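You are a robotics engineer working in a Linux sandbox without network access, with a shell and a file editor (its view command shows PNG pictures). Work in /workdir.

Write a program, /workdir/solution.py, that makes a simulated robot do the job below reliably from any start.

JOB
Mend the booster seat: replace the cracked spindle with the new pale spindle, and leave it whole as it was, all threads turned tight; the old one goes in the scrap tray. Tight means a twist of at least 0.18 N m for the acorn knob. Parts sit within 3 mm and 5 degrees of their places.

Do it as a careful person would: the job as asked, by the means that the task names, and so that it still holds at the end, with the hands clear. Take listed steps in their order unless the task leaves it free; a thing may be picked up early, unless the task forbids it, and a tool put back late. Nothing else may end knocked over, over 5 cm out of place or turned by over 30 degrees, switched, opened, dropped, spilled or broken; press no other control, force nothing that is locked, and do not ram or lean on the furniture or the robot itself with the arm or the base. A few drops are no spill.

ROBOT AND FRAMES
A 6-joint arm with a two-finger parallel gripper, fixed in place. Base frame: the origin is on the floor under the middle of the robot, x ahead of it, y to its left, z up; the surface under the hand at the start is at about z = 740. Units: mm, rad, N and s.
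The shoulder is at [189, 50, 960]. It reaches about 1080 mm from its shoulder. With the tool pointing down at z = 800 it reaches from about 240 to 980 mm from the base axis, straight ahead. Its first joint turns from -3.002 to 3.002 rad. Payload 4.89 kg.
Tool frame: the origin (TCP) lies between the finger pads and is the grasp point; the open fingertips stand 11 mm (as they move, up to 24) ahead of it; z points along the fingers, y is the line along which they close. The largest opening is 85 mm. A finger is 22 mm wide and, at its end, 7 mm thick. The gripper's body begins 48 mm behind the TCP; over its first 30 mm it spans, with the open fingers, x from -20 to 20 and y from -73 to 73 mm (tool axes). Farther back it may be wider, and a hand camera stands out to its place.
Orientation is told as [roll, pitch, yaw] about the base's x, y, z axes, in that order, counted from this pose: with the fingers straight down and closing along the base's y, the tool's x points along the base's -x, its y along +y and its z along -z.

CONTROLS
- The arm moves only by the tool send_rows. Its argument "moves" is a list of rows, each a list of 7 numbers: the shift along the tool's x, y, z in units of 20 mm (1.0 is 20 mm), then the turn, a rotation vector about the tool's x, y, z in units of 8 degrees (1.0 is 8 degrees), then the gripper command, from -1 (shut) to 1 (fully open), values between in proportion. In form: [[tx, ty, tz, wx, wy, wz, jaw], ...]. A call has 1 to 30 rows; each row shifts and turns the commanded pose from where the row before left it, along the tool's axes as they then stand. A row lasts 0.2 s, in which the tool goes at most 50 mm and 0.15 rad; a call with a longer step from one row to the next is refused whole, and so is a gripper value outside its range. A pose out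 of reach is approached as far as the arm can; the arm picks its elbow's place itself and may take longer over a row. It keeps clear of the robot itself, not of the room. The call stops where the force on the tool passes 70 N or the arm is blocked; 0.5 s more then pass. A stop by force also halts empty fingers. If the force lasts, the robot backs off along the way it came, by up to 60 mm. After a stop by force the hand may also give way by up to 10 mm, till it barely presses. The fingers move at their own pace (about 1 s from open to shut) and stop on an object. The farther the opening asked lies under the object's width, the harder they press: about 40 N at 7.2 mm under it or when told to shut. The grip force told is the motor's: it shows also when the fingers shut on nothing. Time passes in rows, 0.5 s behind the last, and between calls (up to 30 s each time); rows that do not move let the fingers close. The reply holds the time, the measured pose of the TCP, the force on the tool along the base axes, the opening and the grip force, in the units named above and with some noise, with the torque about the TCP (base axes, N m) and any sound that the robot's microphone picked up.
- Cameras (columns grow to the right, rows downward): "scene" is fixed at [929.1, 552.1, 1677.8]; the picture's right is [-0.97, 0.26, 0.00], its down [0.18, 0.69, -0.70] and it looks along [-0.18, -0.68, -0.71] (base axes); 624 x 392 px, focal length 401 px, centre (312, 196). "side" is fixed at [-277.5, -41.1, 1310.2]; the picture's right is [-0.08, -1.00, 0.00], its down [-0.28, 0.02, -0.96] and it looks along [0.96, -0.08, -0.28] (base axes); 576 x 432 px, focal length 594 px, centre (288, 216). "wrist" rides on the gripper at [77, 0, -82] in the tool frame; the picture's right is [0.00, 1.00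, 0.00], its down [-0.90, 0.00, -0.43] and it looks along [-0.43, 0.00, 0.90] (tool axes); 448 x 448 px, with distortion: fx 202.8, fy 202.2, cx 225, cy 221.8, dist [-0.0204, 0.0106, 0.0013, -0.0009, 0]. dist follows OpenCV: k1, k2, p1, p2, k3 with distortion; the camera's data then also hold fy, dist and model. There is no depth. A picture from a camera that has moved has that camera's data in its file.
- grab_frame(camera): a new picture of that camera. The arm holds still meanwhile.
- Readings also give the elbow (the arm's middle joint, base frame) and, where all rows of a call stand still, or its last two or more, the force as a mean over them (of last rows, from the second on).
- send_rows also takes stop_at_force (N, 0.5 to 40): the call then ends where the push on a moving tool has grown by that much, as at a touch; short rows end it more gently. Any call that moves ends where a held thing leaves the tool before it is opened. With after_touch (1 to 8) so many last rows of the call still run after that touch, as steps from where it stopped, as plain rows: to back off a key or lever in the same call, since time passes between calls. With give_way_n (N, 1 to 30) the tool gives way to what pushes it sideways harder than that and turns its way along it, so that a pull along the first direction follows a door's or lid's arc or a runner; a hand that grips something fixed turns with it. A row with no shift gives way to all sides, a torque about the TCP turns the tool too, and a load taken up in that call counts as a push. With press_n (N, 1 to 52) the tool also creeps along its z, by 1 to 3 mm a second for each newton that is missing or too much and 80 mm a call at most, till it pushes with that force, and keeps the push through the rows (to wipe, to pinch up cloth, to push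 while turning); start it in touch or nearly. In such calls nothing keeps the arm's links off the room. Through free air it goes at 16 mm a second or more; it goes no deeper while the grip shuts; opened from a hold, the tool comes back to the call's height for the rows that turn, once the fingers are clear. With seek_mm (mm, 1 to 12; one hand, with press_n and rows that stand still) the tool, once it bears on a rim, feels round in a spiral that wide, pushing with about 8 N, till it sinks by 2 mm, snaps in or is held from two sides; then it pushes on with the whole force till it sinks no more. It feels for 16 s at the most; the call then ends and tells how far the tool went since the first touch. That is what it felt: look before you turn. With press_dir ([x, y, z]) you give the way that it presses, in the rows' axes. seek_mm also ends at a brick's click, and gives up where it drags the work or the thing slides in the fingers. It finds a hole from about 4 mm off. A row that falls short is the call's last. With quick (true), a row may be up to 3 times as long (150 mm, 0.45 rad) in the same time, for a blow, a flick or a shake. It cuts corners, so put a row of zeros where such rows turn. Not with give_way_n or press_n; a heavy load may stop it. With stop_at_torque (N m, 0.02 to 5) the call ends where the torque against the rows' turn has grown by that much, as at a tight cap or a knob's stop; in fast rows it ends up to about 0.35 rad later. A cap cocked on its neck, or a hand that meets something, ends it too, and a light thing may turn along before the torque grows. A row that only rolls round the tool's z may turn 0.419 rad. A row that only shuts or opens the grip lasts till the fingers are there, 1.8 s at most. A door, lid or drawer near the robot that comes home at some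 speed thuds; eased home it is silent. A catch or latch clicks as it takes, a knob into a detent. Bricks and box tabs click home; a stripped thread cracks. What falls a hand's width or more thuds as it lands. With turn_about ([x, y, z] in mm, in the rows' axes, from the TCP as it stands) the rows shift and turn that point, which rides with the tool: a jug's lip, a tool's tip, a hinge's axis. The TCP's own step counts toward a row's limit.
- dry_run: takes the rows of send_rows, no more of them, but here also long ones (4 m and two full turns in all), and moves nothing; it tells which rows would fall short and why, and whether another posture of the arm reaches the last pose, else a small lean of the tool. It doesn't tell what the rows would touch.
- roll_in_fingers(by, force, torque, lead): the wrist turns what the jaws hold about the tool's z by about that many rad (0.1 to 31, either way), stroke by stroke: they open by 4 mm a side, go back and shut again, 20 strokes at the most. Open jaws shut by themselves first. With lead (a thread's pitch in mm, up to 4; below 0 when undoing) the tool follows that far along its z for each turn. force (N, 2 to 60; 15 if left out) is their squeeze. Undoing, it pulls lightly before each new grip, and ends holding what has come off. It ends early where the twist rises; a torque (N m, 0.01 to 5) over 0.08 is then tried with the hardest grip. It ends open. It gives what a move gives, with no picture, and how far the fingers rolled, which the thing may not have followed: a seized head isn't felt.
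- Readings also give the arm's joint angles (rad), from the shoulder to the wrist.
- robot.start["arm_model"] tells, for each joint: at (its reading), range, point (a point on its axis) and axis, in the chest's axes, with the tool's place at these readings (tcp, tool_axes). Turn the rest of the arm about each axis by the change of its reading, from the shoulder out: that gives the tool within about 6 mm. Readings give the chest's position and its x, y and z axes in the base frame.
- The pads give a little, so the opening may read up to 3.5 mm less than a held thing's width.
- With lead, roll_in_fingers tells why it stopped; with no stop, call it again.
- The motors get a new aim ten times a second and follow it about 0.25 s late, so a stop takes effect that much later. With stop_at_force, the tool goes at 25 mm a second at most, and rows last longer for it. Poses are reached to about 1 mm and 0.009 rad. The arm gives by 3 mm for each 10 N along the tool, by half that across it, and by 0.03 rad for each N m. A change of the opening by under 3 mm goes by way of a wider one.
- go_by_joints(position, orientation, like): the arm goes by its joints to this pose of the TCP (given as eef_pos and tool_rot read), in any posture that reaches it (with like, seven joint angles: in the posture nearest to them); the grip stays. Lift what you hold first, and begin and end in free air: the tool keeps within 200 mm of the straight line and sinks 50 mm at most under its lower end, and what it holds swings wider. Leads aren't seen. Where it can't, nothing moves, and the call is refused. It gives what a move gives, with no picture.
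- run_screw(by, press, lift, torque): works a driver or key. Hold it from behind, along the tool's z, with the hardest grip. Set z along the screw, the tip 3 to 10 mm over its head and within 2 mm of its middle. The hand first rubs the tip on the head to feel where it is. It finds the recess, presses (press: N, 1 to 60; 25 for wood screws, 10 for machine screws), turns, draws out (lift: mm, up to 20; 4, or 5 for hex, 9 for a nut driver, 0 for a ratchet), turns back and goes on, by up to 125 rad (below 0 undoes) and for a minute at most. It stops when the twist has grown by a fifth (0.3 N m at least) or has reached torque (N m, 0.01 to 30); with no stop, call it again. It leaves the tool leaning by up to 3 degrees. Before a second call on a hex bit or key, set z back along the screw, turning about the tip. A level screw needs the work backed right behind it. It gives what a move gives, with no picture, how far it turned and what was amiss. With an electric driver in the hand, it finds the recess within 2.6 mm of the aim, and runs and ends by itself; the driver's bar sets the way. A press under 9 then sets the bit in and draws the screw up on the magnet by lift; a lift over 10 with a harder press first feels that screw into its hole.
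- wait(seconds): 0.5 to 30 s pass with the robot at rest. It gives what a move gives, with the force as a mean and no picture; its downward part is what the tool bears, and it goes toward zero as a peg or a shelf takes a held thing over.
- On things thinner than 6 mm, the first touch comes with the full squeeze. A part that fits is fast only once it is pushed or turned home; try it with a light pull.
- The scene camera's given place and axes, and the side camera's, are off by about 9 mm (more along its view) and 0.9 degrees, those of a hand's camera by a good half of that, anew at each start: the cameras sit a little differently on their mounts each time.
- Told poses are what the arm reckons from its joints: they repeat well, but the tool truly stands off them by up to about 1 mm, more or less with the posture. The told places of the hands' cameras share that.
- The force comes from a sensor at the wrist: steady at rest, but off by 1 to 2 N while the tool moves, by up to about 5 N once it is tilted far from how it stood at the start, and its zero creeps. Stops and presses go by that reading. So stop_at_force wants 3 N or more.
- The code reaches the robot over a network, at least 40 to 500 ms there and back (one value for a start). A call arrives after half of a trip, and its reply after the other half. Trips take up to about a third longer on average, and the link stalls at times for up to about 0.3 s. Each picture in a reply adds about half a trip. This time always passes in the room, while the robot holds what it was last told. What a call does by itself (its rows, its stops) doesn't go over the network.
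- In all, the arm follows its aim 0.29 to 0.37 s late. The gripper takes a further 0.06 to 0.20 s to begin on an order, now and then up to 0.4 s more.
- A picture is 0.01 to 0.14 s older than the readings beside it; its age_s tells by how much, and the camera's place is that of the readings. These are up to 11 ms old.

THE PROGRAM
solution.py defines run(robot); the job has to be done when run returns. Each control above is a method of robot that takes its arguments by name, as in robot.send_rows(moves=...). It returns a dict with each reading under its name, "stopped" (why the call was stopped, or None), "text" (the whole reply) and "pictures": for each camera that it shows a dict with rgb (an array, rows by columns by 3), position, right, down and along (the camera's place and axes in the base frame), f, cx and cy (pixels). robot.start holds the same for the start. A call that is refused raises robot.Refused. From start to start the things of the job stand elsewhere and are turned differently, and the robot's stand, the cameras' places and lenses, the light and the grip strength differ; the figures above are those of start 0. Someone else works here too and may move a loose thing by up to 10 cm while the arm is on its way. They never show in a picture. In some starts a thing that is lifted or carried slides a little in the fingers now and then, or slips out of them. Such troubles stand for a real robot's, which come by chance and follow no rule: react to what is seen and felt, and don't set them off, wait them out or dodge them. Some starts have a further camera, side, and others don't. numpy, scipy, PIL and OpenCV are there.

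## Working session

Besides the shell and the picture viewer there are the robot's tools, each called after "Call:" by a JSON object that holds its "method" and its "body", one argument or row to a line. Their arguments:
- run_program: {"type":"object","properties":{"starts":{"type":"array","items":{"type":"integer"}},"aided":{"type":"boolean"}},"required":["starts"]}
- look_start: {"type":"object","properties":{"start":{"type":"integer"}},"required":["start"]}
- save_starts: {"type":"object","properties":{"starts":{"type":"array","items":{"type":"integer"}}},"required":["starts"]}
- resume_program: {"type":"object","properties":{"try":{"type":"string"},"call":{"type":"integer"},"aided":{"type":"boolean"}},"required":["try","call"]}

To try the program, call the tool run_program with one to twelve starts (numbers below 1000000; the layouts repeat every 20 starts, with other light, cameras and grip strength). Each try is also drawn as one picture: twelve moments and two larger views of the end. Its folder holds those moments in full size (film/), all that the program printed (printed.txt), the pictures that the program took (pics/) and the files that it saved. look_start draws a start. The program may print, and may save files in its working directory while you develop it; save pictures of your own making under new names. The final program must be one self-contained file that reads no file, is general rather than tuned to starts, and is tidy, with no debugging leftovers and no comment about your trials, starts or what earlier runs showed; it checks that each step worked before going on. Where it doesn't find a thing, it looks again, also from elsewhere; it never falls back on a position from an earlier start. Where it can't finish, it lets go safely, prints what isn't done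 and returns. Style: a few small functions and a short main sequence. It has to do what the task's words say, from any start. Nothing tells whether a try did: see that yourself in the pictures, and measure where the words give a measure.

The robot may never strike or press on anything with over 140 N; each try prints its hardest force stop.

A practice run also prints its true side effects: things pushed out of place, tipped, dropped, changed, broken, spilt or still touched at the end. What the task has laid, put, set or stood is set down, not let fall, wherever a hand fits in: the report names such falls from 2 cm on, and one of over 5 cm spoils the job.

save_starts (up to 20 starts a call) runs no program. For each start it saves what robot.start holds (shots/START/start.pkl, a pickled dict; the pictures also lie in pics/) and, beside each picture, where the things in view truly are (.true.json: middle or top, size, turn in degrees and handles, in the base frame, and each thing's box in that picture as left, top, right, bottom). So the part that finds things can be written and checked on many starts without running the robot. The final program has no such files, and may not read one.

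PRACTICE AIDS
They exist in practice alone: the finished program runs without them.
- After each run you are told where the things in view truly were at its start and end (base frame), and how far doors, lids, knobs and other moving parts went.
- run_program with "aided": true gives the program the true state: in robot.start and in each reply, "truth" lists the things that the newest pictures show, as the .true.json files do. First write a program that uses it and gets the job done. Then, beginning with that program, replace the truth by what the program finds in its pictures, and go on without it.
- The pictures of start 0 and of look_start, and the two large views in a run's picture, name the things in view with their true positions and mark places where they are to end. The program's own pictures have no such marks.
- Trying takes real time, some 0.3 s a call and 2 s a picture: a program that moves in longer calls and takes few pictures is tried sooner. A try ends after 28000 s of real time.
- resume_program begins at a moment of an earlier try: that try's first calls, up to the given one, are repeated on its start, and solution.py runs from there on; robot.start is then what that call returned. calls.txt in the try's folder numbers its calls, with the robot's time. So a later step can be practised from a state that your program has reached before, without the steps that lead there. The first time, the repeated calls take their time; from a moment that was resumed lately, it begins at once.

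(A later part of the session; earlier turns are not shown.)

```bash
cd /workdir/dev; sed -n 1,420p prog.py
```

```text
"""Mend the booster seat: swap its cracked spindle for the new pale one.

Lengths are in mm and angles in degrees. Poses are 4 x 4 matrices. A part's frame has its origin under the part's
middle and z up; the seat's has it on the bench under the rail, with x along the rail and y towards the back.
"""
from collections import namedtuple
from contextlib import suppress

import cv2
import numpy as np
from numpy.linalg import inv, norm
from scipy.ndimage import gaussian_filter1d, map_coordinates
from scipy.spatial import cKDTree
from scipy.spatial.transform import Rotation
from scipy.special import expit

BENCH = 740.0
SEAT_TOP = 74.0
SOCKET_FLOOR = 60.0
RAIL_BOTTOM = 199.0
KNOB_BOTTOM = 229.0
STUD_LENGTH = 12.0
THREAD_LENGTH = 6.5  # also its number of turns
POSTS = (105.0, -105.0)
SOCKETS = (-63.0, -21.0, 21.0, 63.0)
SPINDLE_LENGTH = 151.0
STAND_FLOOR = 10.0
TRAY_FLOOR = 4.0

STROKE = 310.0  # what the wrist turns with one grip
STROKE_LEAD = STROKE / 360
TIGHT = 0.3  # N m
TRIES = 6


class Setback(Exception):
    """A step did not work out and may be tried again."""


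def require(condition, complaint):
    if not condition:
        raise Setback(complaint)


# ---------------------------------------------------------------- poses

def shift(x=0.0, y=0.0, z=0.0):
    pose = np.eye(4)
    pose[:3, 3] = x, y, z
    return pose


def turn(x=0.0, y=0.0, z=0.0):
    pose = np.eye(4)
    pose[:3, :3] = Rotation.from_rotvec([x, y, z], degrees=True).as_matrix()
    return pose


def nudge(six):
    return shift(*six[:3]) @ turn(*six[3:])


def as_six(pose):
    return np.r_[pose[:3, 3], Rotation.from_matrix(pose[:3, :3]).as_rotvec(degrees=True)]


def apply(pose, points):
    return np.asarray(points, float) @ pose[:3, :3].T + pose[:3, 3]


def hand(x=0.0, y=0.0, z=0.0, yaw=0.0, pitch=0.0):
    """A tool pose pointing down, the camera on the -y side at yaw 0; pitch lowers the camera's side."""
    return shift(x, y, z) @ turn(z=90 + yaw) @ turn(y=180 - pitch)


def bearing(vector):
    return np.degrees(np.arctan2(vector[1], vector[0]))


def nearest_turn(angle, to):
    return to + (angle - to + 180) % 360 - 180


# ---------------------------------------------------------------- shapes
# A solid is a stack of rings (rings x points x 3) and a shape is a list of solids.

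def capped(rings):
    rings = np.asarray(rings, float)
    first, last = (np.broadcast_to(ring.mean(0), ring.shape)[None] for ring in rings[[0, -1]])
    return [np.concatenate([first, rings, last])]


def lathe(profile, sides=20):
    """A turned shape, from its (height, radius) profile."""
    angle = np.arange(sides) * 2 * np.pi / sides
    return capped([np.c_[r * np.cos(angle), r * np.sin(angle), np.full(sides, z)] for z, r in profile])


def prism(plan, low, high, taper=1):
    return capped([np.c_[np.multiply(plan, scale), np.full(len(plan), z)] for z, scale in ((low, taper), (high, 1))])


def mirrored(half):
    return half + [(-x, y) for x, y in reversed(half)]


def slab(length, width, low, high):
    return prism(mirrored([(length / 2, -width / 2), (length / 2, width / 2)]), low, high)


def moved(pose, shape):
    return [apply(pose, solid) for solid in shape]


def on_posts(shape):
    return [solid for x in POSTS for solid in moved(shift(x), shape)]


SEAT_PLAN = [(100, -187.8), (113.3, -186.3), (125.7, -179.9), (135.3, -168.1), (138.8, -150.5), (140.4, -90),
             (141.3, -60), (139.7, -35), (136, -10), (132.6, 9.5), (125.3, 22.1), (109.3, 29.6)]
POST_PROFILE = [(74, 11.3), (89, 8.4), (124, 12.3), (182, 8.1), (199, 11), (199, 6), (224, 6), (227.5, 4), (227.5, 3),
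                (241, 3)]
SPINDLE_PROFILE = [(0, 3.5), (2, 5), (14, 5), (14, 7.2), (26, 5.9), (56, 8.4), (139, 4.2), (146, 4.2), (151, 1.5)]
KNOB_PROFILE = [(0, 10.5), (3, 10.8), (10, 13.1), (15, 13.8), (19.5, 13.9), (25, 12.1), (29, 9.9), (32.5, 7.1), (35, 2)]
RAIL_FACE = [(129.5, 0), (129.7, 22), (128, 27.2), (122, 30), (82.4, 30), (58.3, 43), (49.7, 46), (19.3, 49.6)]
TRAY_PLAN = [(93.5, -49.2), (98.5, -44.2), (98.5, 44.2), (93.5, 49.2)]

SEAT = prism(mirrored(SEAT_PLAN), 50, SEAT_TOP) + on_posts(lathe(POST_PROFILE))
SPINDLE = lathe(SPINDLE_PROFILE)
KNOB = lathe(KNOB_PROFILE)
RAIL = moved(turn(x=90), prism(mirrored(RAIL_FACE), -11, 11)) + on_posts(lathe([(29.9, 6.4), (30.1, 6.4)]))
STAND = lathe([(-STAND_FLOOR, 48), (14, 48)], 12)
TRAY = prism(mirrored(TRAY_PLAN), 0, 25, (0.92, 0.82))


def lying(shape):
    """The pose of a part that lies on its side round the origin, with its top towards y and its -y side up."""
    length, height, slope = (151, 11, 2.7) if shape is SPINDLE else (35, 13.9, 0) if shape is KNOB else (50, 11, 0)
    return shift(0, -length / 2, height) @ turn(x=-90 - slope)


def hand_shape(width):
    """A slightly generous hull of the gripper as its camera sees it, in the tool frame."""
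    y, tip = width / 2, np.interp(width, [0, 30, 60, 85], [24, 23, 18.5, 11])
    pad = [(y - 0.5, tip + 1), (y - 0.5, tip - 40), (y + 10, tip - 40), (y + 10, tip + 1)]
    links = [(y - 0.5, tip - 38), (12, -58), (12, -75), (75, -75), (y * 0.4 + 60, -55), (y + 20, tip - 38)]
    finger = moved(turn(z=90) @ turn(x=90), prism(pad, -12, 12) + prism(links, -18, 18))
    return finger + moved(turn(z=180), finger) + slab(42, 80, -75, -54)


def faces(solid):
    """The four corners and the outward area vector of each face."""
    following = np.roll(solid, -1, 1)
    a, b, c, d = solid[:-1], following[:-1], following[1:], solid[1:]
    area = np.cross(c - a, d - b) / 2
    area[[0, -1]] = area[[0, -1]].mean(1, keepdims=True)
    return a, b, c, d, area


def surface(shape, count):
    """Points spread evenly over a shape, with their outward normals."""
    a, b, c, d, area = (np.concatenate([part.reshape(-1, 3) for part in parts]) for parts in zip(*map(faces, shape)))
    total = np.cumsum(norm(area, axis=1))
    k = np.searchsorted(total, (np.arange(count) + 0.5) / count * total[-1])
    u, v = (np.arange(count) * [[0.7549], [0.5698]] % 1)[..., None]
    points = (a[k] * (1 - u) + b[k] * u) * (1 - v) + (d[k] * (1 - u) + c[k] * u) * v
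    return points, area[k] / norm(area[k], axis=1, keepdims=True)


def hidden(points, eye, shape):
    """Which points lie behind the shape, seen from the eye."""
    covered = np.zeros(len(points), bool)
    for solid in shape:
        a, b, c, d = (corner.reshape(-1, 3) - eye for corner in faces(solid)[:4])
        triangles = np.concatenate([np.stack([a, b, c], 2), np.stack([a, c, d], 2)])
        weights = inv(triangles[np.linalg.det(triangles) < -1e-3]) @ (points - eye).T
        covered |= ((weights.min(1) > 0) & (weights.sum(1) > 1)).any(0)
    return covered


def outline(shape, eye, spacing):
    """Points and tangents along the silhouettes and sharp edges that face the eye, spacing radians apart."""
    starts, ends = [], []
    for solid in shape:
        a, b, _, d, area = faces(solid)
        normal = area / (norm(area, axis=2, keepdims=True) + 1e-9)
        front = (normal * (eye - a)).sum(2) > 0
        lengthwise = front != np.roll(front, 1, 1)
        sharp = (normal[1:] * normal[:-1]).sum(2) < 0.3
        around = (front[1:] != front[:-1]) | (front[1:] & sharp)
        starts += [a[lengthwise], a[1:][around]]
        ends += [d[lengthwise], b[1:][around]]
    start = np.concatenate(starts)
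    edge = np.concatenate(ends) - start
    length = norm(edge, axis=1)
    angle = length / norm(start + edge / 2 - eye, axis=1)
    total = np.cumsum(angle)
    marks = np.arange(spacing / 2, total[-1], spacing)
    k = np.searchsorted(total, marks)
    return start[k] + edge[k] * (1 - (total[k] - marks) / angle[k])[:, None], edge[k] / length[k, None]


# ---------------------------------------------------------------- pictures

class View:
    """An undistorted picture. mount corrects the camera's told pose; blind is what the hand puts in its way."""

    def __init__(self, picture, mount=None, blind=()):
        self.focal = np.array([picture["f"], picture.get("fy", picture["f"])])
        self.centre = np.array([picture["cx"], picture["cy"]])
        self.size = np.array(picture["rgb"].shape[1::-1])
        lens = np.array([[self.focal[0], 0, self.centre[0]], [0, self.focal[1], self.centre[1]], [0, 0, 1]])
        maps = cv2.initUndistortRectifyMap(lens, np.array(picture.get("dist", [0] * 5), float), None, lens,
                                           tuple(self.size), cv2.CV_32FC1)
        self.rgb = cv2.remap(np.float32(picture["rgb"]), *maps, cv2.INTER_CUBIC,
                             borderMode=cv2.BORDER_REPLICATE).clip(0, 255)
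        self.told = shift(*picture["position"])
        self.told[:3, :3] = Rotation.from_matrix(np.c_[picture["right"], picture["down"], picture["along"]]).as_matrix()
        self.mount = np.zeros(6) if mount is None else mount
        self.blind = list(blind)

    @property
    def pose(self):
        return self.told @ nudge(self.mount)

    def project(self, points, pose=None):
        local = apply(inv(self.pose if pose is None else pose), points)
        return local[..., :2] / np.maximum(local[..., 2:], 1) * self.focal + self.centre

    def colours(self, pixels):
        return np.stack([map_coordinates(self.rgb[..., k], [pixels[..., 1], pixels[..., 0]], order=1, mode="nearest")
                         for k in range(3)], -1)

    def evidence(self, colour, known):
        """How well each pixel has the colour, from 0 to 1; NaN where the hand or a known shape is."""
        level = np.log(cv2.GaussianBlur(self.rgb, (0, 0), 0.7) + 3)
        image = colour(level[..., 0] - level[..., 1], level[..., 1] - level[..., 2], self.rgb[..., 1])
        mask = np.zeros(image.shape, np.uint8)
        for solid in self.blind + list(known):
            for quad in self.project(np.stack(faces(solid)[:4], 2)).reshape(-1, 4, 2):
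                cv2.fillConvexPoly(mask, np.int32(quad.clip(-1e4, 1e4).round()), 1)
        return np.where(cv2.dilate(mask, np.ones((5, 5))), np.nan, image).astype(np.float32)


# Colours are told apart by the logarithms of red over green and of green over blue, and by the green level.

def red(warm, yellow, bright):
    glaring = expit((warm - yellow - 0.04) / 0.02) * expit((warm - 0.12) / 0.02)
    return np.maximum(expit((warm - 0.3) / 0.03), glaring)


def grey(warm, yellow, bright):
    return expit((0.13 - yellow) / 0.025) * expit((0.12 - warm) / 0.025)


def ochre(warm, yellow, bright):
    around = cv2.GaussianBlur(yellow, (0, 0), 12)
    return expit((yellow - around - 0.07) / 0.025) * expit((yellow - warm - 0.07) / 0.025)


def bare_wood(warm, yellow, bright):
    wood = expit((yellow - warm - 0.03) / 0.02) * expit((yellow - 0.13) / 0.02) * expit((0.27 - warm) / 0.02)
    return np.maximum(wood, expit((bright - 225) / 5))


def shade(warm, yellow, bright):
    """For a thing on a ground of its own colour: not evidence by itself, but a change by 1 across an edge is."""
    return np.log(bright + 10) / 0.25


def plan_view(views, images, grid, height, unseen=0.3):
    """The mean evidence at the points of a level grid."""
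    points = np.dstack([grid, np.full(grid.shape[:2], height)])
    seen = np.array([cv2.remap(image, np.float32(view.project(points)), None, cv2.INTER_LINEAR, borderValue=np.nan)
                     for view, image in zip(views, images)])
    count = np.isfinite(seen).sum(0)
    return np.where(count > 0, np.nansum(seen, 0) / np.maximum(count, 1), unseen)


def level_grid(centre, cells, step):
    offsets = np.arange(-cells, cells + 1) * step
    return np.dstack(np.meshgrid(offsets, offsets, indexing="ij")) + centre[:2]


def silhouette_probes(shape, eye, margin):
    """Pairs of points just inside and just outside the shape's silhouette."""
    points, normals = surface(shape, 600)
    outside = points + margin * normals
    pairs = np.stack([points - 5 * normals, outside], 1)[~hidden(2 * outside - eye, eye, shape)]
    return pairs[::max(1, len(pairs) // 60)]


def search(shape, colour, views, rests, centre, radius, known=(), step=4.0, eye=(0, 0, 1e4)):
    """The pose in which the shape stands out best by its colour, and by how much (up to 1).

    rests are the ways it may lie, as poses at x = y = 0; each is tried everywhere within radius of centre.
    """
    probes = [np.rint(silhouette_probes(moved(rest, shape), np.array(eye), 3 * step) / [step, step, 6]).astype(int)
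              for rest in rests]
    every = np.concatenate(probes).reshape(-1, 3)
    cells, border = int(radius / step), abs(every[:, :2]).max()
    grid, images = level_grid(centre, cells + border, step), [view.evidence(colour, known) for view in views]
    unseen = np.nan if colour is shade else 0.3
    plans = {z: np.float32(plan_view(views, images, grid, 6 * z, unseen)) for z in set(every[:, 2])}

    def window(x, y, z):
        return plans[z][border + x:border + x + 2 * cells + 1, border + y:border + y + 2 * cells + 1]

    best = -1.0, None
    for rest, pairs in zip(rests, probes):
        steps = np.array([window(*inside) - window(*outside) for inside, outside in pairs])
        score = (np.nan_to_num(abs(steps)).clip(0, 1) if colour is shade else steps).mean(0)
        x, y = np.unravel_index(score.argmax(), score.shape)
        if score[x, y] > best[0]:
            best = score[x, y], shift(*grid[border + x, border + y]) @ rest
    return best[1], best[0]


def visible_outline(view, shape, others):
    """The outline points of a shape that the view shows, with their normals in the picture."""
    eye = view.pose[:3, 3]
    points, tangents = outline(shape, eye, 3.0 / view.focal[0])
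    pixels = view.project(points)
    keep = ((pixels > 6) & (pixels < view.size - 7)).all(1)
    points, tangents, pixels = points[keep], tangents[keep], pixels[keep]
    ray = (points - eye) / norm(points - eye, axis=1, keepdims=True)
    side = np.cross(tangents, ray)
    side /= norm(side, axis=1, keepdims=True) + 1e-9
    keep = ~hidden(points - 0.7 * ray, eye, shape)
    for margin in (-1.5, 1.5):
        keep &= ~hidden(points + margin * side - 3 * ray, eye, view.blind + list(others))
    along = view.project(points + 0.1 * tangents) - pixels
    normals = along[:, ::-1] * [1, -1] / (norm(along, axis=1, keepdims=True) + 1e-9)
    return points[keep], normals[keep]


def edge_offsets(view, pixels, normals, reach):
    """The distance along each normal to the likeliest colour edge, and that edge's contrast."""
    steps = np.arange(-reach - 2, reach + 2.1, 0.5)
    line = pixels[:, None] + steps[:, None] * normals[:, None]
    across = normals[:, None, ::-1] * [1, -1]
    colour = sum(view.colours(line + k * across) for k in (-1, 0, 1)) / 3
    slope = gaussian_filter1d(colour, 1.2, axis=1, order=1) * 2
    tint = slope - colour * ((slope * colour).sum(2) / ((colour ** 2).sum(2) + 30))[..., None]
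    contrast = np.sqrt((slope ** 2).sum(2) + 8 * (tint ** 2).sum(2))
    peak = (contrast > np.roll(contrast, 1, 1)) & (contrast >= np.roll(contrast, -1, 1)) & (abs(steps) <= reach)
    best = (peak * np.sqrt(contrast) * np.exp(-(steps / reach) ** 2)).argmax(1).clip(1, len(steps) - 2)
    rows = np.arange(len(best))
    before, top, after = (contrast[rows, best + k] for k in (-1, 0, 1))
    fine = (0.25 * (after - before) / np.maximum(2 * top - before - after, 1e-6)).clip(-0.5, 0.5)
    return steps[best] + fine, top * peak[rows, best]


def fit(shape, pose, views, slack, others=(), reaches=(6, 4, 2.5, 2), mount_slack=(0,) * 6):
    """Fit the shape's outline to the edges in the views; returns the pose and the share of the outline found.

    slack is the expected error of each of the pose's six parameters (0 holds it), and mount_slack that of the hand
    camera's mount, which is then refined in place. reaches are the pixels searched in each round.
    """
    slack = np.r_[slack, mount_slack].astype(float)
    free = np.flatnonzero(slack)
    state = np.r_[np.zeros(6), views[0].mount]

    def pixels(view, points, at):
        return view.project(apply(pose @ nudge(at[:6]), points), view.told @ nudge(at[6:]))

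    def along_normals(at):
        return np.concatenate([(pixels(view, points, at) * normals).sum(1) for view, points, normals in seen])

    for reach in reaches:
        now = pose @ nudge(state[:6])
        outlines = [visible_outline(view, moved(now, shape), others) for view in views]
        seen = [(view, apply(inv(now), points), normals) for view, (points, normals) in zip(views, outlines)
                if len(points)]
        if sum(len(points) for _, points, _ in seen) < 12:
            return pose, 0.0
        jacobian = np.stack([along_normals(state + np.eye(12)[k] / 100) - along_normals(state) for k in free], 1) * 100
        for _ in range(2):
            offset, contrast = np.concatenate(
                [edge_offsets(view, pixels(view, points, state), normals, reach) for view, points, normals in seen], 1)
            step = np.zeros(len(free))
            for _ in range(8):
                miss = offset - jacobian @ step
                weight = contrast ** 2 / (contrast ** 2 + 100) / (1 + (4 * miss / reach) ** 2) / 2
                step = np.linalg.solve(jacobian.T * weight @ jacobian + np.diag(slack[free] ** -2),
                                       jacobian.T * weight @ offset - state[free] / slack[free] ** 2)
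            state[free] += step
        views[0].mount[:] = state[6:]
    distance = np.concatenate([norm(apply(now, points) - view.pose[:3, 3], axis=1) for view, points, _ in seen])
    return pose @ nudge(state[:6]), np.mean((abs(miss) < np.maximum(0.8, 120 / distance)) & (contrast > 4))


def fit_level(shape, pose, views, others, reaches=(6, 4, 2.5, 2)):
    """Fit a shape that can only slide and turn on a level support."""
    frame = shift(*pose[:3, 3])
    fitted, share = fit(moved(inv(frame) @ pose, shape), frame, views, (8, 8, 0, 0, 0, 4), others, reaches)
    return fitted @ inv(frame) @ pose, share


# ---------------------------------------------------------------- the arm

def lean_and_yaw(pose):
    """Split a tool's orientation into its lean from straight down (a rotation vector) and its yaw."""
    axis = np.cross([0, 0, -1], pose[:3, 2])
    lean = axis / (norm(axis) + 1e-9) * np.degrees(np.arctan2(norm(axis), -pose[2, 2]))
    return lean, bearing(-(turn(*-lean) @ pose)[:2, 0])


def wrist_points(pose):
    """The centres of the wrist's three joints, from the hand back, and of the shoulder."""
    centre, shoulder = apply(pose, [0, 0, -242]), np.array([60.0, 0, 960])
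    out = (centre - shoulder)[:2]
    side = turn(z=bearing(out) - np.degrees(np.arcsin(min(1, 134 / norm(out)))))[:3, 1]
    back = np.cross(pose[:3, 2], side)
    second = centre - 100 * back / norm(back)
    return centre, second, second - 127 * side, shoulder


def in_reach(pose):
    *_, first, shoulder = wrist_points(pose)
```

```bash
cd /workdir/dev; sed -n 420,830p prog.py
```

```text
    *_, first, shoulder = wrist_points(pose)
    return norm(first - shoulder) < 812


def wrist_roll(pose):
    """The last joint's angle in this pose."""
    centre, second, *_ = wrist_points(pose)
    x, y, _ = (second - centre) @ pose[:3, :3]
    return bearing((x, -y))


def pulled_in(pose):
    """The pose, brought towards the robot as far as the arm's reach needs."""
    while not in_reach(pose):
        pose = shift(*-5 * pose[:2, 3] / norm(pose[:2, 3])) @ pose
    return pose


def arm_spheres(pose, opening):
    """Centres and radii of spheres that cover the hand, its camera and the wrist."""
    y = opening / 2
    finger = [(0, y + 2, 12, 11), (0, y + 4, -5, 13), (0, y + 10, -28, 19), (0, 28 + y / 2, -60, 22)]
    body = [(77, 0, -90, 25), (-48, 0, -88, 28)] + [(0, 0, z, 42) for z in range(-95, -280, -30)]
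    local = np.array(finger + [(x, -y, z, r) for x, y, z, r in finger] + body)
    centre, second, first, shoulder = wrist_points(pose)
    elbow = (first + shoulder) / 2 + [0, 0, np.sqrt(max(0, 408 ** 2 - norm(first - shoulder) ** 2 / 4))]
    links = np.concatenate([np.linspace(np.r_[a, near], np.r_[a + (b - a) * part, far], 6) for a, b, part, near, far in
                            ((centre, second, 1.3, 48, 48), (second, first, 1.25, 50, 72), (first, elbow, 0.6, 68, 60))])
    return np.r_[apply(pose, local[:, :3]), links[:, :3]], np.r_[local[:, 3], links[:, 3]]


class Arm:
    """Moves the tool, always starting from where it is measured to be."""

    def __init__(self, robot):
        self.robot = robot
        self.reading = robot.start
        self.opening = min(85.0, self.width)

    @property
    def pose(self):
        pose = shift(*self.reading["eef_pos"])
        pose[:3, :3] = Rotation.from_euler("xyz", self.reading["tool_rot"]).as_matrix()
        return pose @ turn(y=180)

    @property
    def width(self):
        return self.reading["width"]

    @property
    def roll(self):
        """The last joint's angle."""
        return np.degrees(self.reading["joint angles"][-1])

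    def send(self, steps, **options):
        """Send steps (shift and turn in the tool's axes), one a row; returns whether something stopped them."""
        rows = [[*map(float, np.divide(step, [20, 20, 20, 8, 8, 8])), self.opening / 42.5 - 1] for step in steps]
        for first in range(0, len(rows), 30):
            self.reading = self.robot.send_rows(moves=rows[first:first + 30], **options)
            if self.reading["stopped"]:
                return True
        return False

    def steps_to(self, target):
        """Steps along the straight line to the target, turning the way that keeps the last joint in its range."""
        start = self.pose
        (lean, yaw), (end_lean, end_yaw) = lean_and_yaw(start), lean_and_yaw(target)
        base = np.degrees(self.reading["joint angles"][0])
        yaw = nearest_turn(yaw, base - self.roll)
        end_yaw = nearest_turn(end_yaw, base + bearing(target[:2, 3]) - bearing(start[:2, 3]))
        count = int(max(norm((target - start)[:3, 3]) / 40, (norm(end_lean - lean) + abs(end_yaw - yaw)) / 8)) + 1
        way = np.linspace(np.r_[start[:3, 3], lean, yaw], np.r_[target[:3, 3], end_lean, end_yaw], count + 1)
        poses = [nudge(point[:6]) @ turn(z=point[6]) @ turn(y=180) for point in way]
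        return [as_six(inv(before) @ after) for before, after in zip(poses, poses[1:])]

    def move(self, target, **options):
        """Go to the target through free air."""
        require(in_reach(target), "a place is out of reach")
        for _ in range(2):
            require(not self.send(self.steps_to(target) + [np.zeros(6)], **options), self.reading["stopped"])
            if norm((target - self.pose)[:3, 3]) < 4:
                return
        raise Setback("the arm did not get to its place")

    def feel(self, target, force=4):
        """Go gently towards the target; returns whether something stopped the hand."""
        return self.send(self.steps_to(target), stop_at_force=force)

    def spin(self, angle, advance=0.0, **options):
        """Roll about the tool's z (clockwise, seen from behind), advancing along it."""
        count = int(abs(angle) / 23.5) + 1
        return self.send([np.array([0, 0, advance, 0, 0, angle]) / count] * count, **options)

    def grip(self, opening):
        self.opening = opening
        self.send([np.zeros(6)])


# ---------------------------------------------------------------- what is where

class Thing:
    """A thing's shape and pose. The pose follows its holder: the seat, the arm or nothing.

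    home is a part's pose on the seat. A lost thing has to be looked for; a fallen one may lie in any way.
    """

    def __init__(self, name, shape, colour, home=None):
        self.name, self.shape, self.colour, self.home = name, shape, colour, home
        self.holder = self.offset = None
        self.lost = self.fallen = False

    @property
    def pose(self):
        return self.offset if self.holder is None else self.holder.pose @ self.offset

    def put(self, pose, holder=None):
        self.holder, self.offset = holder, pose if holder is None else inv(holder.pose) @ pose
        self.lost, self.fallen = False, self.fallen and holder is None


class Bench:
    """The arm and what is known of the things on the bench."""

    def __init__(self, robot):
        self.robot, self.arm = robot, Arm(robot)
        self.mount = np.zeros(6)
        self.overviews, self.bad_spots = [], []
        self.seat = Thing("seat", SEAT, red)
        self.rail = Thing("rail", RAIL, red, shift(z=RAIL_BOTTOM))
        self.knobs = [Thing(f"{side} knob", KNOB, red, shift(x, 0, KNOB_BOTTOM))
                      for side, x in zip(("right", "left"), POSTS)]
        self.spindles = [Thing("spindle", SPINDLE, red, shift(x, 0, SOCKET_FLOOR)) for x in SOCKETS]
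        self.cracked = None
        self.new = Thing("new spindle", SPINDLE, ochre)
        self.stand = Thing("stand", STAND, bare_wood)
        self.tray = Thing("tray", TRAY, grey)
        parts = [self.rail] + self.knobs + self.spindles
        for part in parts:
            part.holder, part.offset = self.seat, part.home
        self.things = [self.seat, self.new, self.stand, self.tray] + parts

    @property
    def held(self):
        return next((thing for thing in self.things if thing.holder is self.arm), None)

    def assembly(self, thing):
        """The thing's shape with all that is mounted on it, in its own frame."""
        return thing.shape + [solid for part in self.things if part.holder is thing
                              for solid in moved(part.offset, part.shape)]

    def standing(self, but=None):
        """The things on the bench whose place is known, but for one thing and what is mounted on it."""
        return [thing for thing in self.things if thing.offset is not None and thing.holder is not self.arm
                and (but is None or but not in (thing, thing.holder))]

    def others(self, but=None, support=None):
        """The shapes that may hide this thing."""
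        return [solid for thing in self.standing(but) if thing is not support
                for solid in moved(thing.pose, thing.shape)]

    def obstacles(self, but=None):
        return np.concatenate([apply(thing.pose, surface(thing.shape, 1500 if thing is self.seat else 200)[0])
                               for thing in self.standing(but)])

    def facing(self, place):
        """A frame on the bench under this place, turned like the seat."""
        return shift(*place[:2], BENCH) @ turn(z=bearing(self.seat.pose[:2, 0]))

    def room(self, tools, opening, but=None):
        """For each tool pose, the room that hand and wrist have there and on the way in; below 0 if it is no use."""
        tree = cKDTree(self.obstacles(but))

        def gap(pose):
            centres, radii = arm_spheres(pose, opening)
            feasible = (in_reach(pose) and abs(wrist_roll(pose)) < 168 and norm(wrist_points(pose)[0][:2]) > 300
                        and (centres[:, 2] - radii)[radii > 20].min() > BENCH + 3)
            return (tree.query(centres)[0] - radii).min() if feasible else -99

        return np.array([min(gap(tool), gap(tool @ shift(z=-60)), gap(shift(z=40) @ tool @ shift(z=-60)))
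                         for tool in tools])

    def roomiest(self, tools, opening, but=None):
        """The index of the first tool pose with ample room, else of the one with the most."""
        room = np.minimum(self.room(tools, opening, but), 20)
        note("room", but, 0, None, [], room)
        require(room.max() > 0, "there is no room for the hand")
        return room.argmax()

    def hang(self, pose):
        """How far the hand and its load reach below the TCP in this pose."""
        centres, radii = arm_spheres(pose, self.arm.opening)
        load = moved(pose @ self.held.offset, self.held.shape) if self.held else []
        return pose[2, 3] - min([(centres[:, 2] - radii).min()] + [solid[..., 2].min() for solid in load])

    def clear_height(self, start, target):
        """The height of the TCP at which hand and load pass over whatever stands near the way."""
        points = self.obstacles()
        near = cKDTree(np.linspace(start[:2, 3], target[:2, 3], 20)).query(points[:, :2])[0] < 170
        return points[near, 2].max(initial=BENCH + 50) + max(self.hang(start), self.hang(target)) + 35

    def aloft(self, pose):
        """The pose, raised if need be over what stands near it."""
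        pose = pulled_in(pose)
        return shift(z=max(0, self.clear_height(pose, pose) - pose[2, 3])) @ pose

    def travel(self, target):
        """Go to the target over the top of things, and come down gently."""
        start = self.arm.pose
        height = self.clear_height(start, target)
        for pose in (start, target):
            if pose[2, 3] < height - 5:
                self.arm.move(pulled_in(shift(z=height - pose[2, 3]) @ pose))
                self.check_hold()
        self.arm.move(target, **({"stop_at_force": 12} if target[2, 3] < height - 30 else {}))
        self.check_hold()

    def lose(self, part):
        """Count the part as fallen from its last place."""
        part.put(self.facing(apply(part.pose, surface(part.shape, 50)[0]).mean(0)))
        part.lost = part.fallen = True

    def check_hold(self):
        part = self.held
        if part and self.arm.width < 5:
            self.lose(part)
            raise Setback(f"the {part.name} has slipped out of the fingers")

    def look(self, pose=None):
        """A picture of the hand camera, from this pose if one is given."""
        if pose is not None:
            self.travel(pulled_in(pose))
        picture = self.robot.grab_frame(camera="wrist")["pictures"]["wrist"]
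        view = View(picture, self.mount, moved(self.arm.pose, hand_shape(self.arm.width)))
        if self.held:
            self.track_hold(self.held, view)
            view.blind += moved(self.held.pose, self.held.shape)
        return view

    def track_hold(self, part, view):
        """Follow a slide of the part along the fingers, or any slide or swing that fits clearly better.

        A spindle's slide along its own axis hardly shows, and is left to be felt.
        """
        shape, tool = moved(part.offset, part.shape), self.arm.pose
        (pose, share), (free, free_share) = (fit(shape, tool, [view], slack, reaches=(12, 6, 3, 2)) for slack in
                                             ((0, 0.5, 5, 0.4, 0, 0.4), (4, 0.5, 5, 0.4, 5, 0.4)))
        if free_share > share + 0.15 and (part.shape is not KNOB or share < 0.5):
            pose, share = free, free_share
        end_on = part.shape is SPINDLE and abs(part.offset[2, 2]) > 0.9
        slid = tool @ nudge(as_six(inv(tool) @ pose) * [1, 0, not end_on, 0, 1, 0]) @ part.offset
        note(f"hold {free_share:.2f}", part, share, slid, [view])
        if share > 0.5:
            part.put(slid, self.arm)

    def track(self, thing, views, still=0.0):
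        """Correct the pose of a thing (of the seat, if it is mounted there), unless by less than still mm.

        Returns whether the thing was near its place; if not, it counts as lost.
        """
        thing = thing.holder or thing
        pose, share = fit_level(self.assembly(thing), thing.pose, views, self.others(thing))
        note("track", thing, share, pose, views)
        thing.lost = share < (0.35 if thing is self.tray else 0.5)
        if not thing.lost and norm(as_six(inv(thing.pose) @ pose)) > still:
            thing.put(pose)
        return not thing.lost

    def sight(self, thing, *tools):
        """Look at the thing from these tool poses (None is where the hand is), and correct its pose."""
        require(self.track(thing, [self.look(tool) for tool in tools]), f"the {thing.name} is not where it was")


def note(*args):
    pass


# ---------------------------------------------------------------- looking round

def turned(height, yaws, rest=np.eye(4)):
    return [shift(z=height) @ turn(z=yaw) @ rest for yaw in yaws]


def search_seat(bench, view, centre, radius, yaws, step):
    eye = view.pose[:3, 3] - [*centre[:2], 0]
    return search(bench.assembly(bench.seat), red, [view], turned(BENCH, yaws), centre, radius, step=step, eye=eye)


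def guesses(bench, thing, views, centre, radius):
    """The likeliest pose for each way in which the thing may rest, with its score."""
    seat, yaw = bench.seat, bearing(bench.seat.pose[:2, 0])
    if thing is seat:
        return [search_seat(bench, views[-1], centre, radius, yaw + np.arange(-42, 43, 6), 5)]
    yaws = yaw + (np.arange(-88, 90, 4) if thing in (bench.rail, bench.tray) else np.zeros(1))
    upright = turned(BENCH + STAND_FLOOR * (thing is bench.new), yaws)
    found = [search(thing.shape, thing.colour, views, upright, centre, radius, bench.others(thing), 3)]
    if thing.fallen:
        for sector in np.arange(0, 360, 5).reshape(6, -1):
            found.append(search(thing.shape, thing.colour, views, turned(BENCH, sector, lying(thing.shape)),
                                centre, radius, bench.others(thing), 3))
            found.append(search(thing.shape, shade if thing.colour is red else bare_wood, views,
                                turned(BENCH + SEAT_TOP, sector, lying(thing.shape)),
                                apply(seat.pose, [0, -80, 0]), 130, bench.others(thing, seat), 2))
    return found


def settle(shape, pose, views, others):
    """Fit the shape from a rough pose; if it fits poorly, also from farther along its length."""
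    points = apply(pose, surface(shape, 50)[0])[:, :2]
    along = np.linalg.svd(points - points.mean(0))[2][0]
    fits = []
    for distance in (0, -15, 15, -30, 30):
        fits.append(fit_level(shape, shift(*along * distance) @ pose, views, others, (10, 6, 3, 2)))
        if not 0.35 < fits[0][1] < 0.85:
            break
    return max(fits, key=lambda entry: entry[1])


def find(bench, thing, views, centre, radius):
    """Search the views for a loose thing and fit it; returns whether it was found."""
    best, best_share = None, 0.55
    for pose, score in guesses(bench, thing, views, centre, radius):
        if score > 0.35:
            pose, share = settle(bench.assembly(thing), pose, views, bench.others(thing))
            note(f"find {score:.2f}", thing, share, pose, views)
            if share > best_share:
                best, best_share = pose, share
    if best is not None:
        thing.put(best)
        if thing is bench.new and not thing.fallen:
            bench.stand.put(best)
    return best is not None


def back_in_place(bench, part):
    """Whether a fallen part has come down in its place on the seat."""
    home = bench.seat.pose @ part.home
    views = [bench.look(bench.aloft(bench.facing(home[:3, 3]) @ hand(x, -110, 300, 0, 35))) for x in (50, -50)]
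    pose, share = fit(part.shape, home, views, (0, 0, 4, 0, 0, 0), bench.others(part), (10, 6, 3, 2))
    note("home", part, share, pose, views)
    taken = any(other.holder is bench.seat and other.home is part.home for other in bench.things)
    if share > 0.55 and not taken:
        part.put(home, bench.seat)
    return part.holder is bench.seat


def locate(bench, thing):
    """Look for a thing near its last place, then from other sides and farther round."""
    frame, views = bench.facing(thing.pose[:3, 3]), []
    height = {bench.seat: 380, bench.new: 310, bench.tray: 320}.get(thing, 220)
    needed = 2 if thing is bench.tray or thing.fallen else 1
    if thing is bench.new and not thing.fallen:
        bench.stand.offset = None
    for x, y, radius in ((0, 0, 130), (120, -40, 140), (-120, -40, 200), (0, -100, 300), (0, 100, 300)):
        views.append(bench.look(bench.aloft(frame @ hand(x, y - max(0, height - 250) * 0.9, height))))
        if len(views) >= needed and find(bench, thing, views, frame[:2, 3], radius):
            return
        if thing.fallen and len(views) == 2 and back_in_place(bench, thing):
            return
    thing.fallen = thing.home is not None
    raise Setback(f"the {thing.name} was not found")


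def measure_seat(bench):
    """Find the seat, and from five views of it also how the hand camera sits on its mount."""
    seat, shape = bench.seat, bench.assembly(bench.seat)
    scene = View(bench.robot.grab_frame(camera="scene")["pictures"]["scene"])
    seat.put(search_seat(bench, scene, (550, 0), 700, range(0, 360, 10), 8)[0])
    bench.arm.grip(85)
    frame, yaws = seat.pose, bearing(seat.pose[:2, 0]) + np.arange(-42, 43, 6)
    mount_slack = (5, 5, 8, 0.7, 0.7, 0.7)
    for x, y in ((0, -110), (120, -140), (-120, -140), (0, -220)):
        bench.mount[:] = 0
        views = [bench.look(frame @ hand(x, y, 380))]
        pose = search_seat(bench, views[0], frame[:2, 3], 160, yaws, 5)[0]
        pose, share = fit(shape, pose, views, (20, 20, 0, 0, 0, 5), (), (14, 10, 6, 3), mount_slack)
        note("first", seat, share, pose, views)
        if share > 0.55:
            break
    require(share > 0.55, "the seat was not found")
    seat.put(pose)
    for place in (hand(-30, -10, 320, -90), hand(0, -90, 295, 0, 35), hand(30, -10, 320, 90), hand(60, 30, 320, 145)):
        views.append(bench.look(seat.pose @ place))
    pose, share = fit(shape, seat.pose, views, (20, 20, 2, 0, 0, 5), (), (10, 6, 4, 2.5, 2), mount_slack)
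    note("survey", seat, share, pose, views)
    require(share > 0.6, "the views of the seat do not agree")
    seat.put(pose)
    return views[0], views[2]


def crack_score(spindle, view):
    """How much paler than the rest of the spindle its palest streaks are."""
    line = [(x, 0, z) for z in range(25, 120) for x in (-1.5, 0, 1.5)]
    green = view.colours(view.project(apply(spindle.pose, line)))[:, 1]
    return np.percentile(green, 93) / np.median(green)


def find_crack(bench, view):
    """The spindle with the pale crack; where the view leaves doubt, from further ones."""
    for x in (-60, 60, 0, None):
        scores = [crack_score(spindle, view) for spindle in bench.spindles]
        note("crack", None, 0, None, [], np.round(scores, 2).tolist())
        if max(scores) > 1.3 * sorted(scores)[-2]:
            return bench.spindles[np.argmax(scores)]
        require(x is not None, "no spindle shows a crack")
        view = bench.look(bench.seat.pose @ hand(x, -80, 240, 0, 40))


def free_spot(bench, part, rests):
    """One of these rests for the held part on bare bench, beside the seat, with room for the hand."""
    seat, views, step = bench.seat, bench.overviews, 10
    grid, known = level_grid(seat.pose[:3, 3], 60, step), bench.others()
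```

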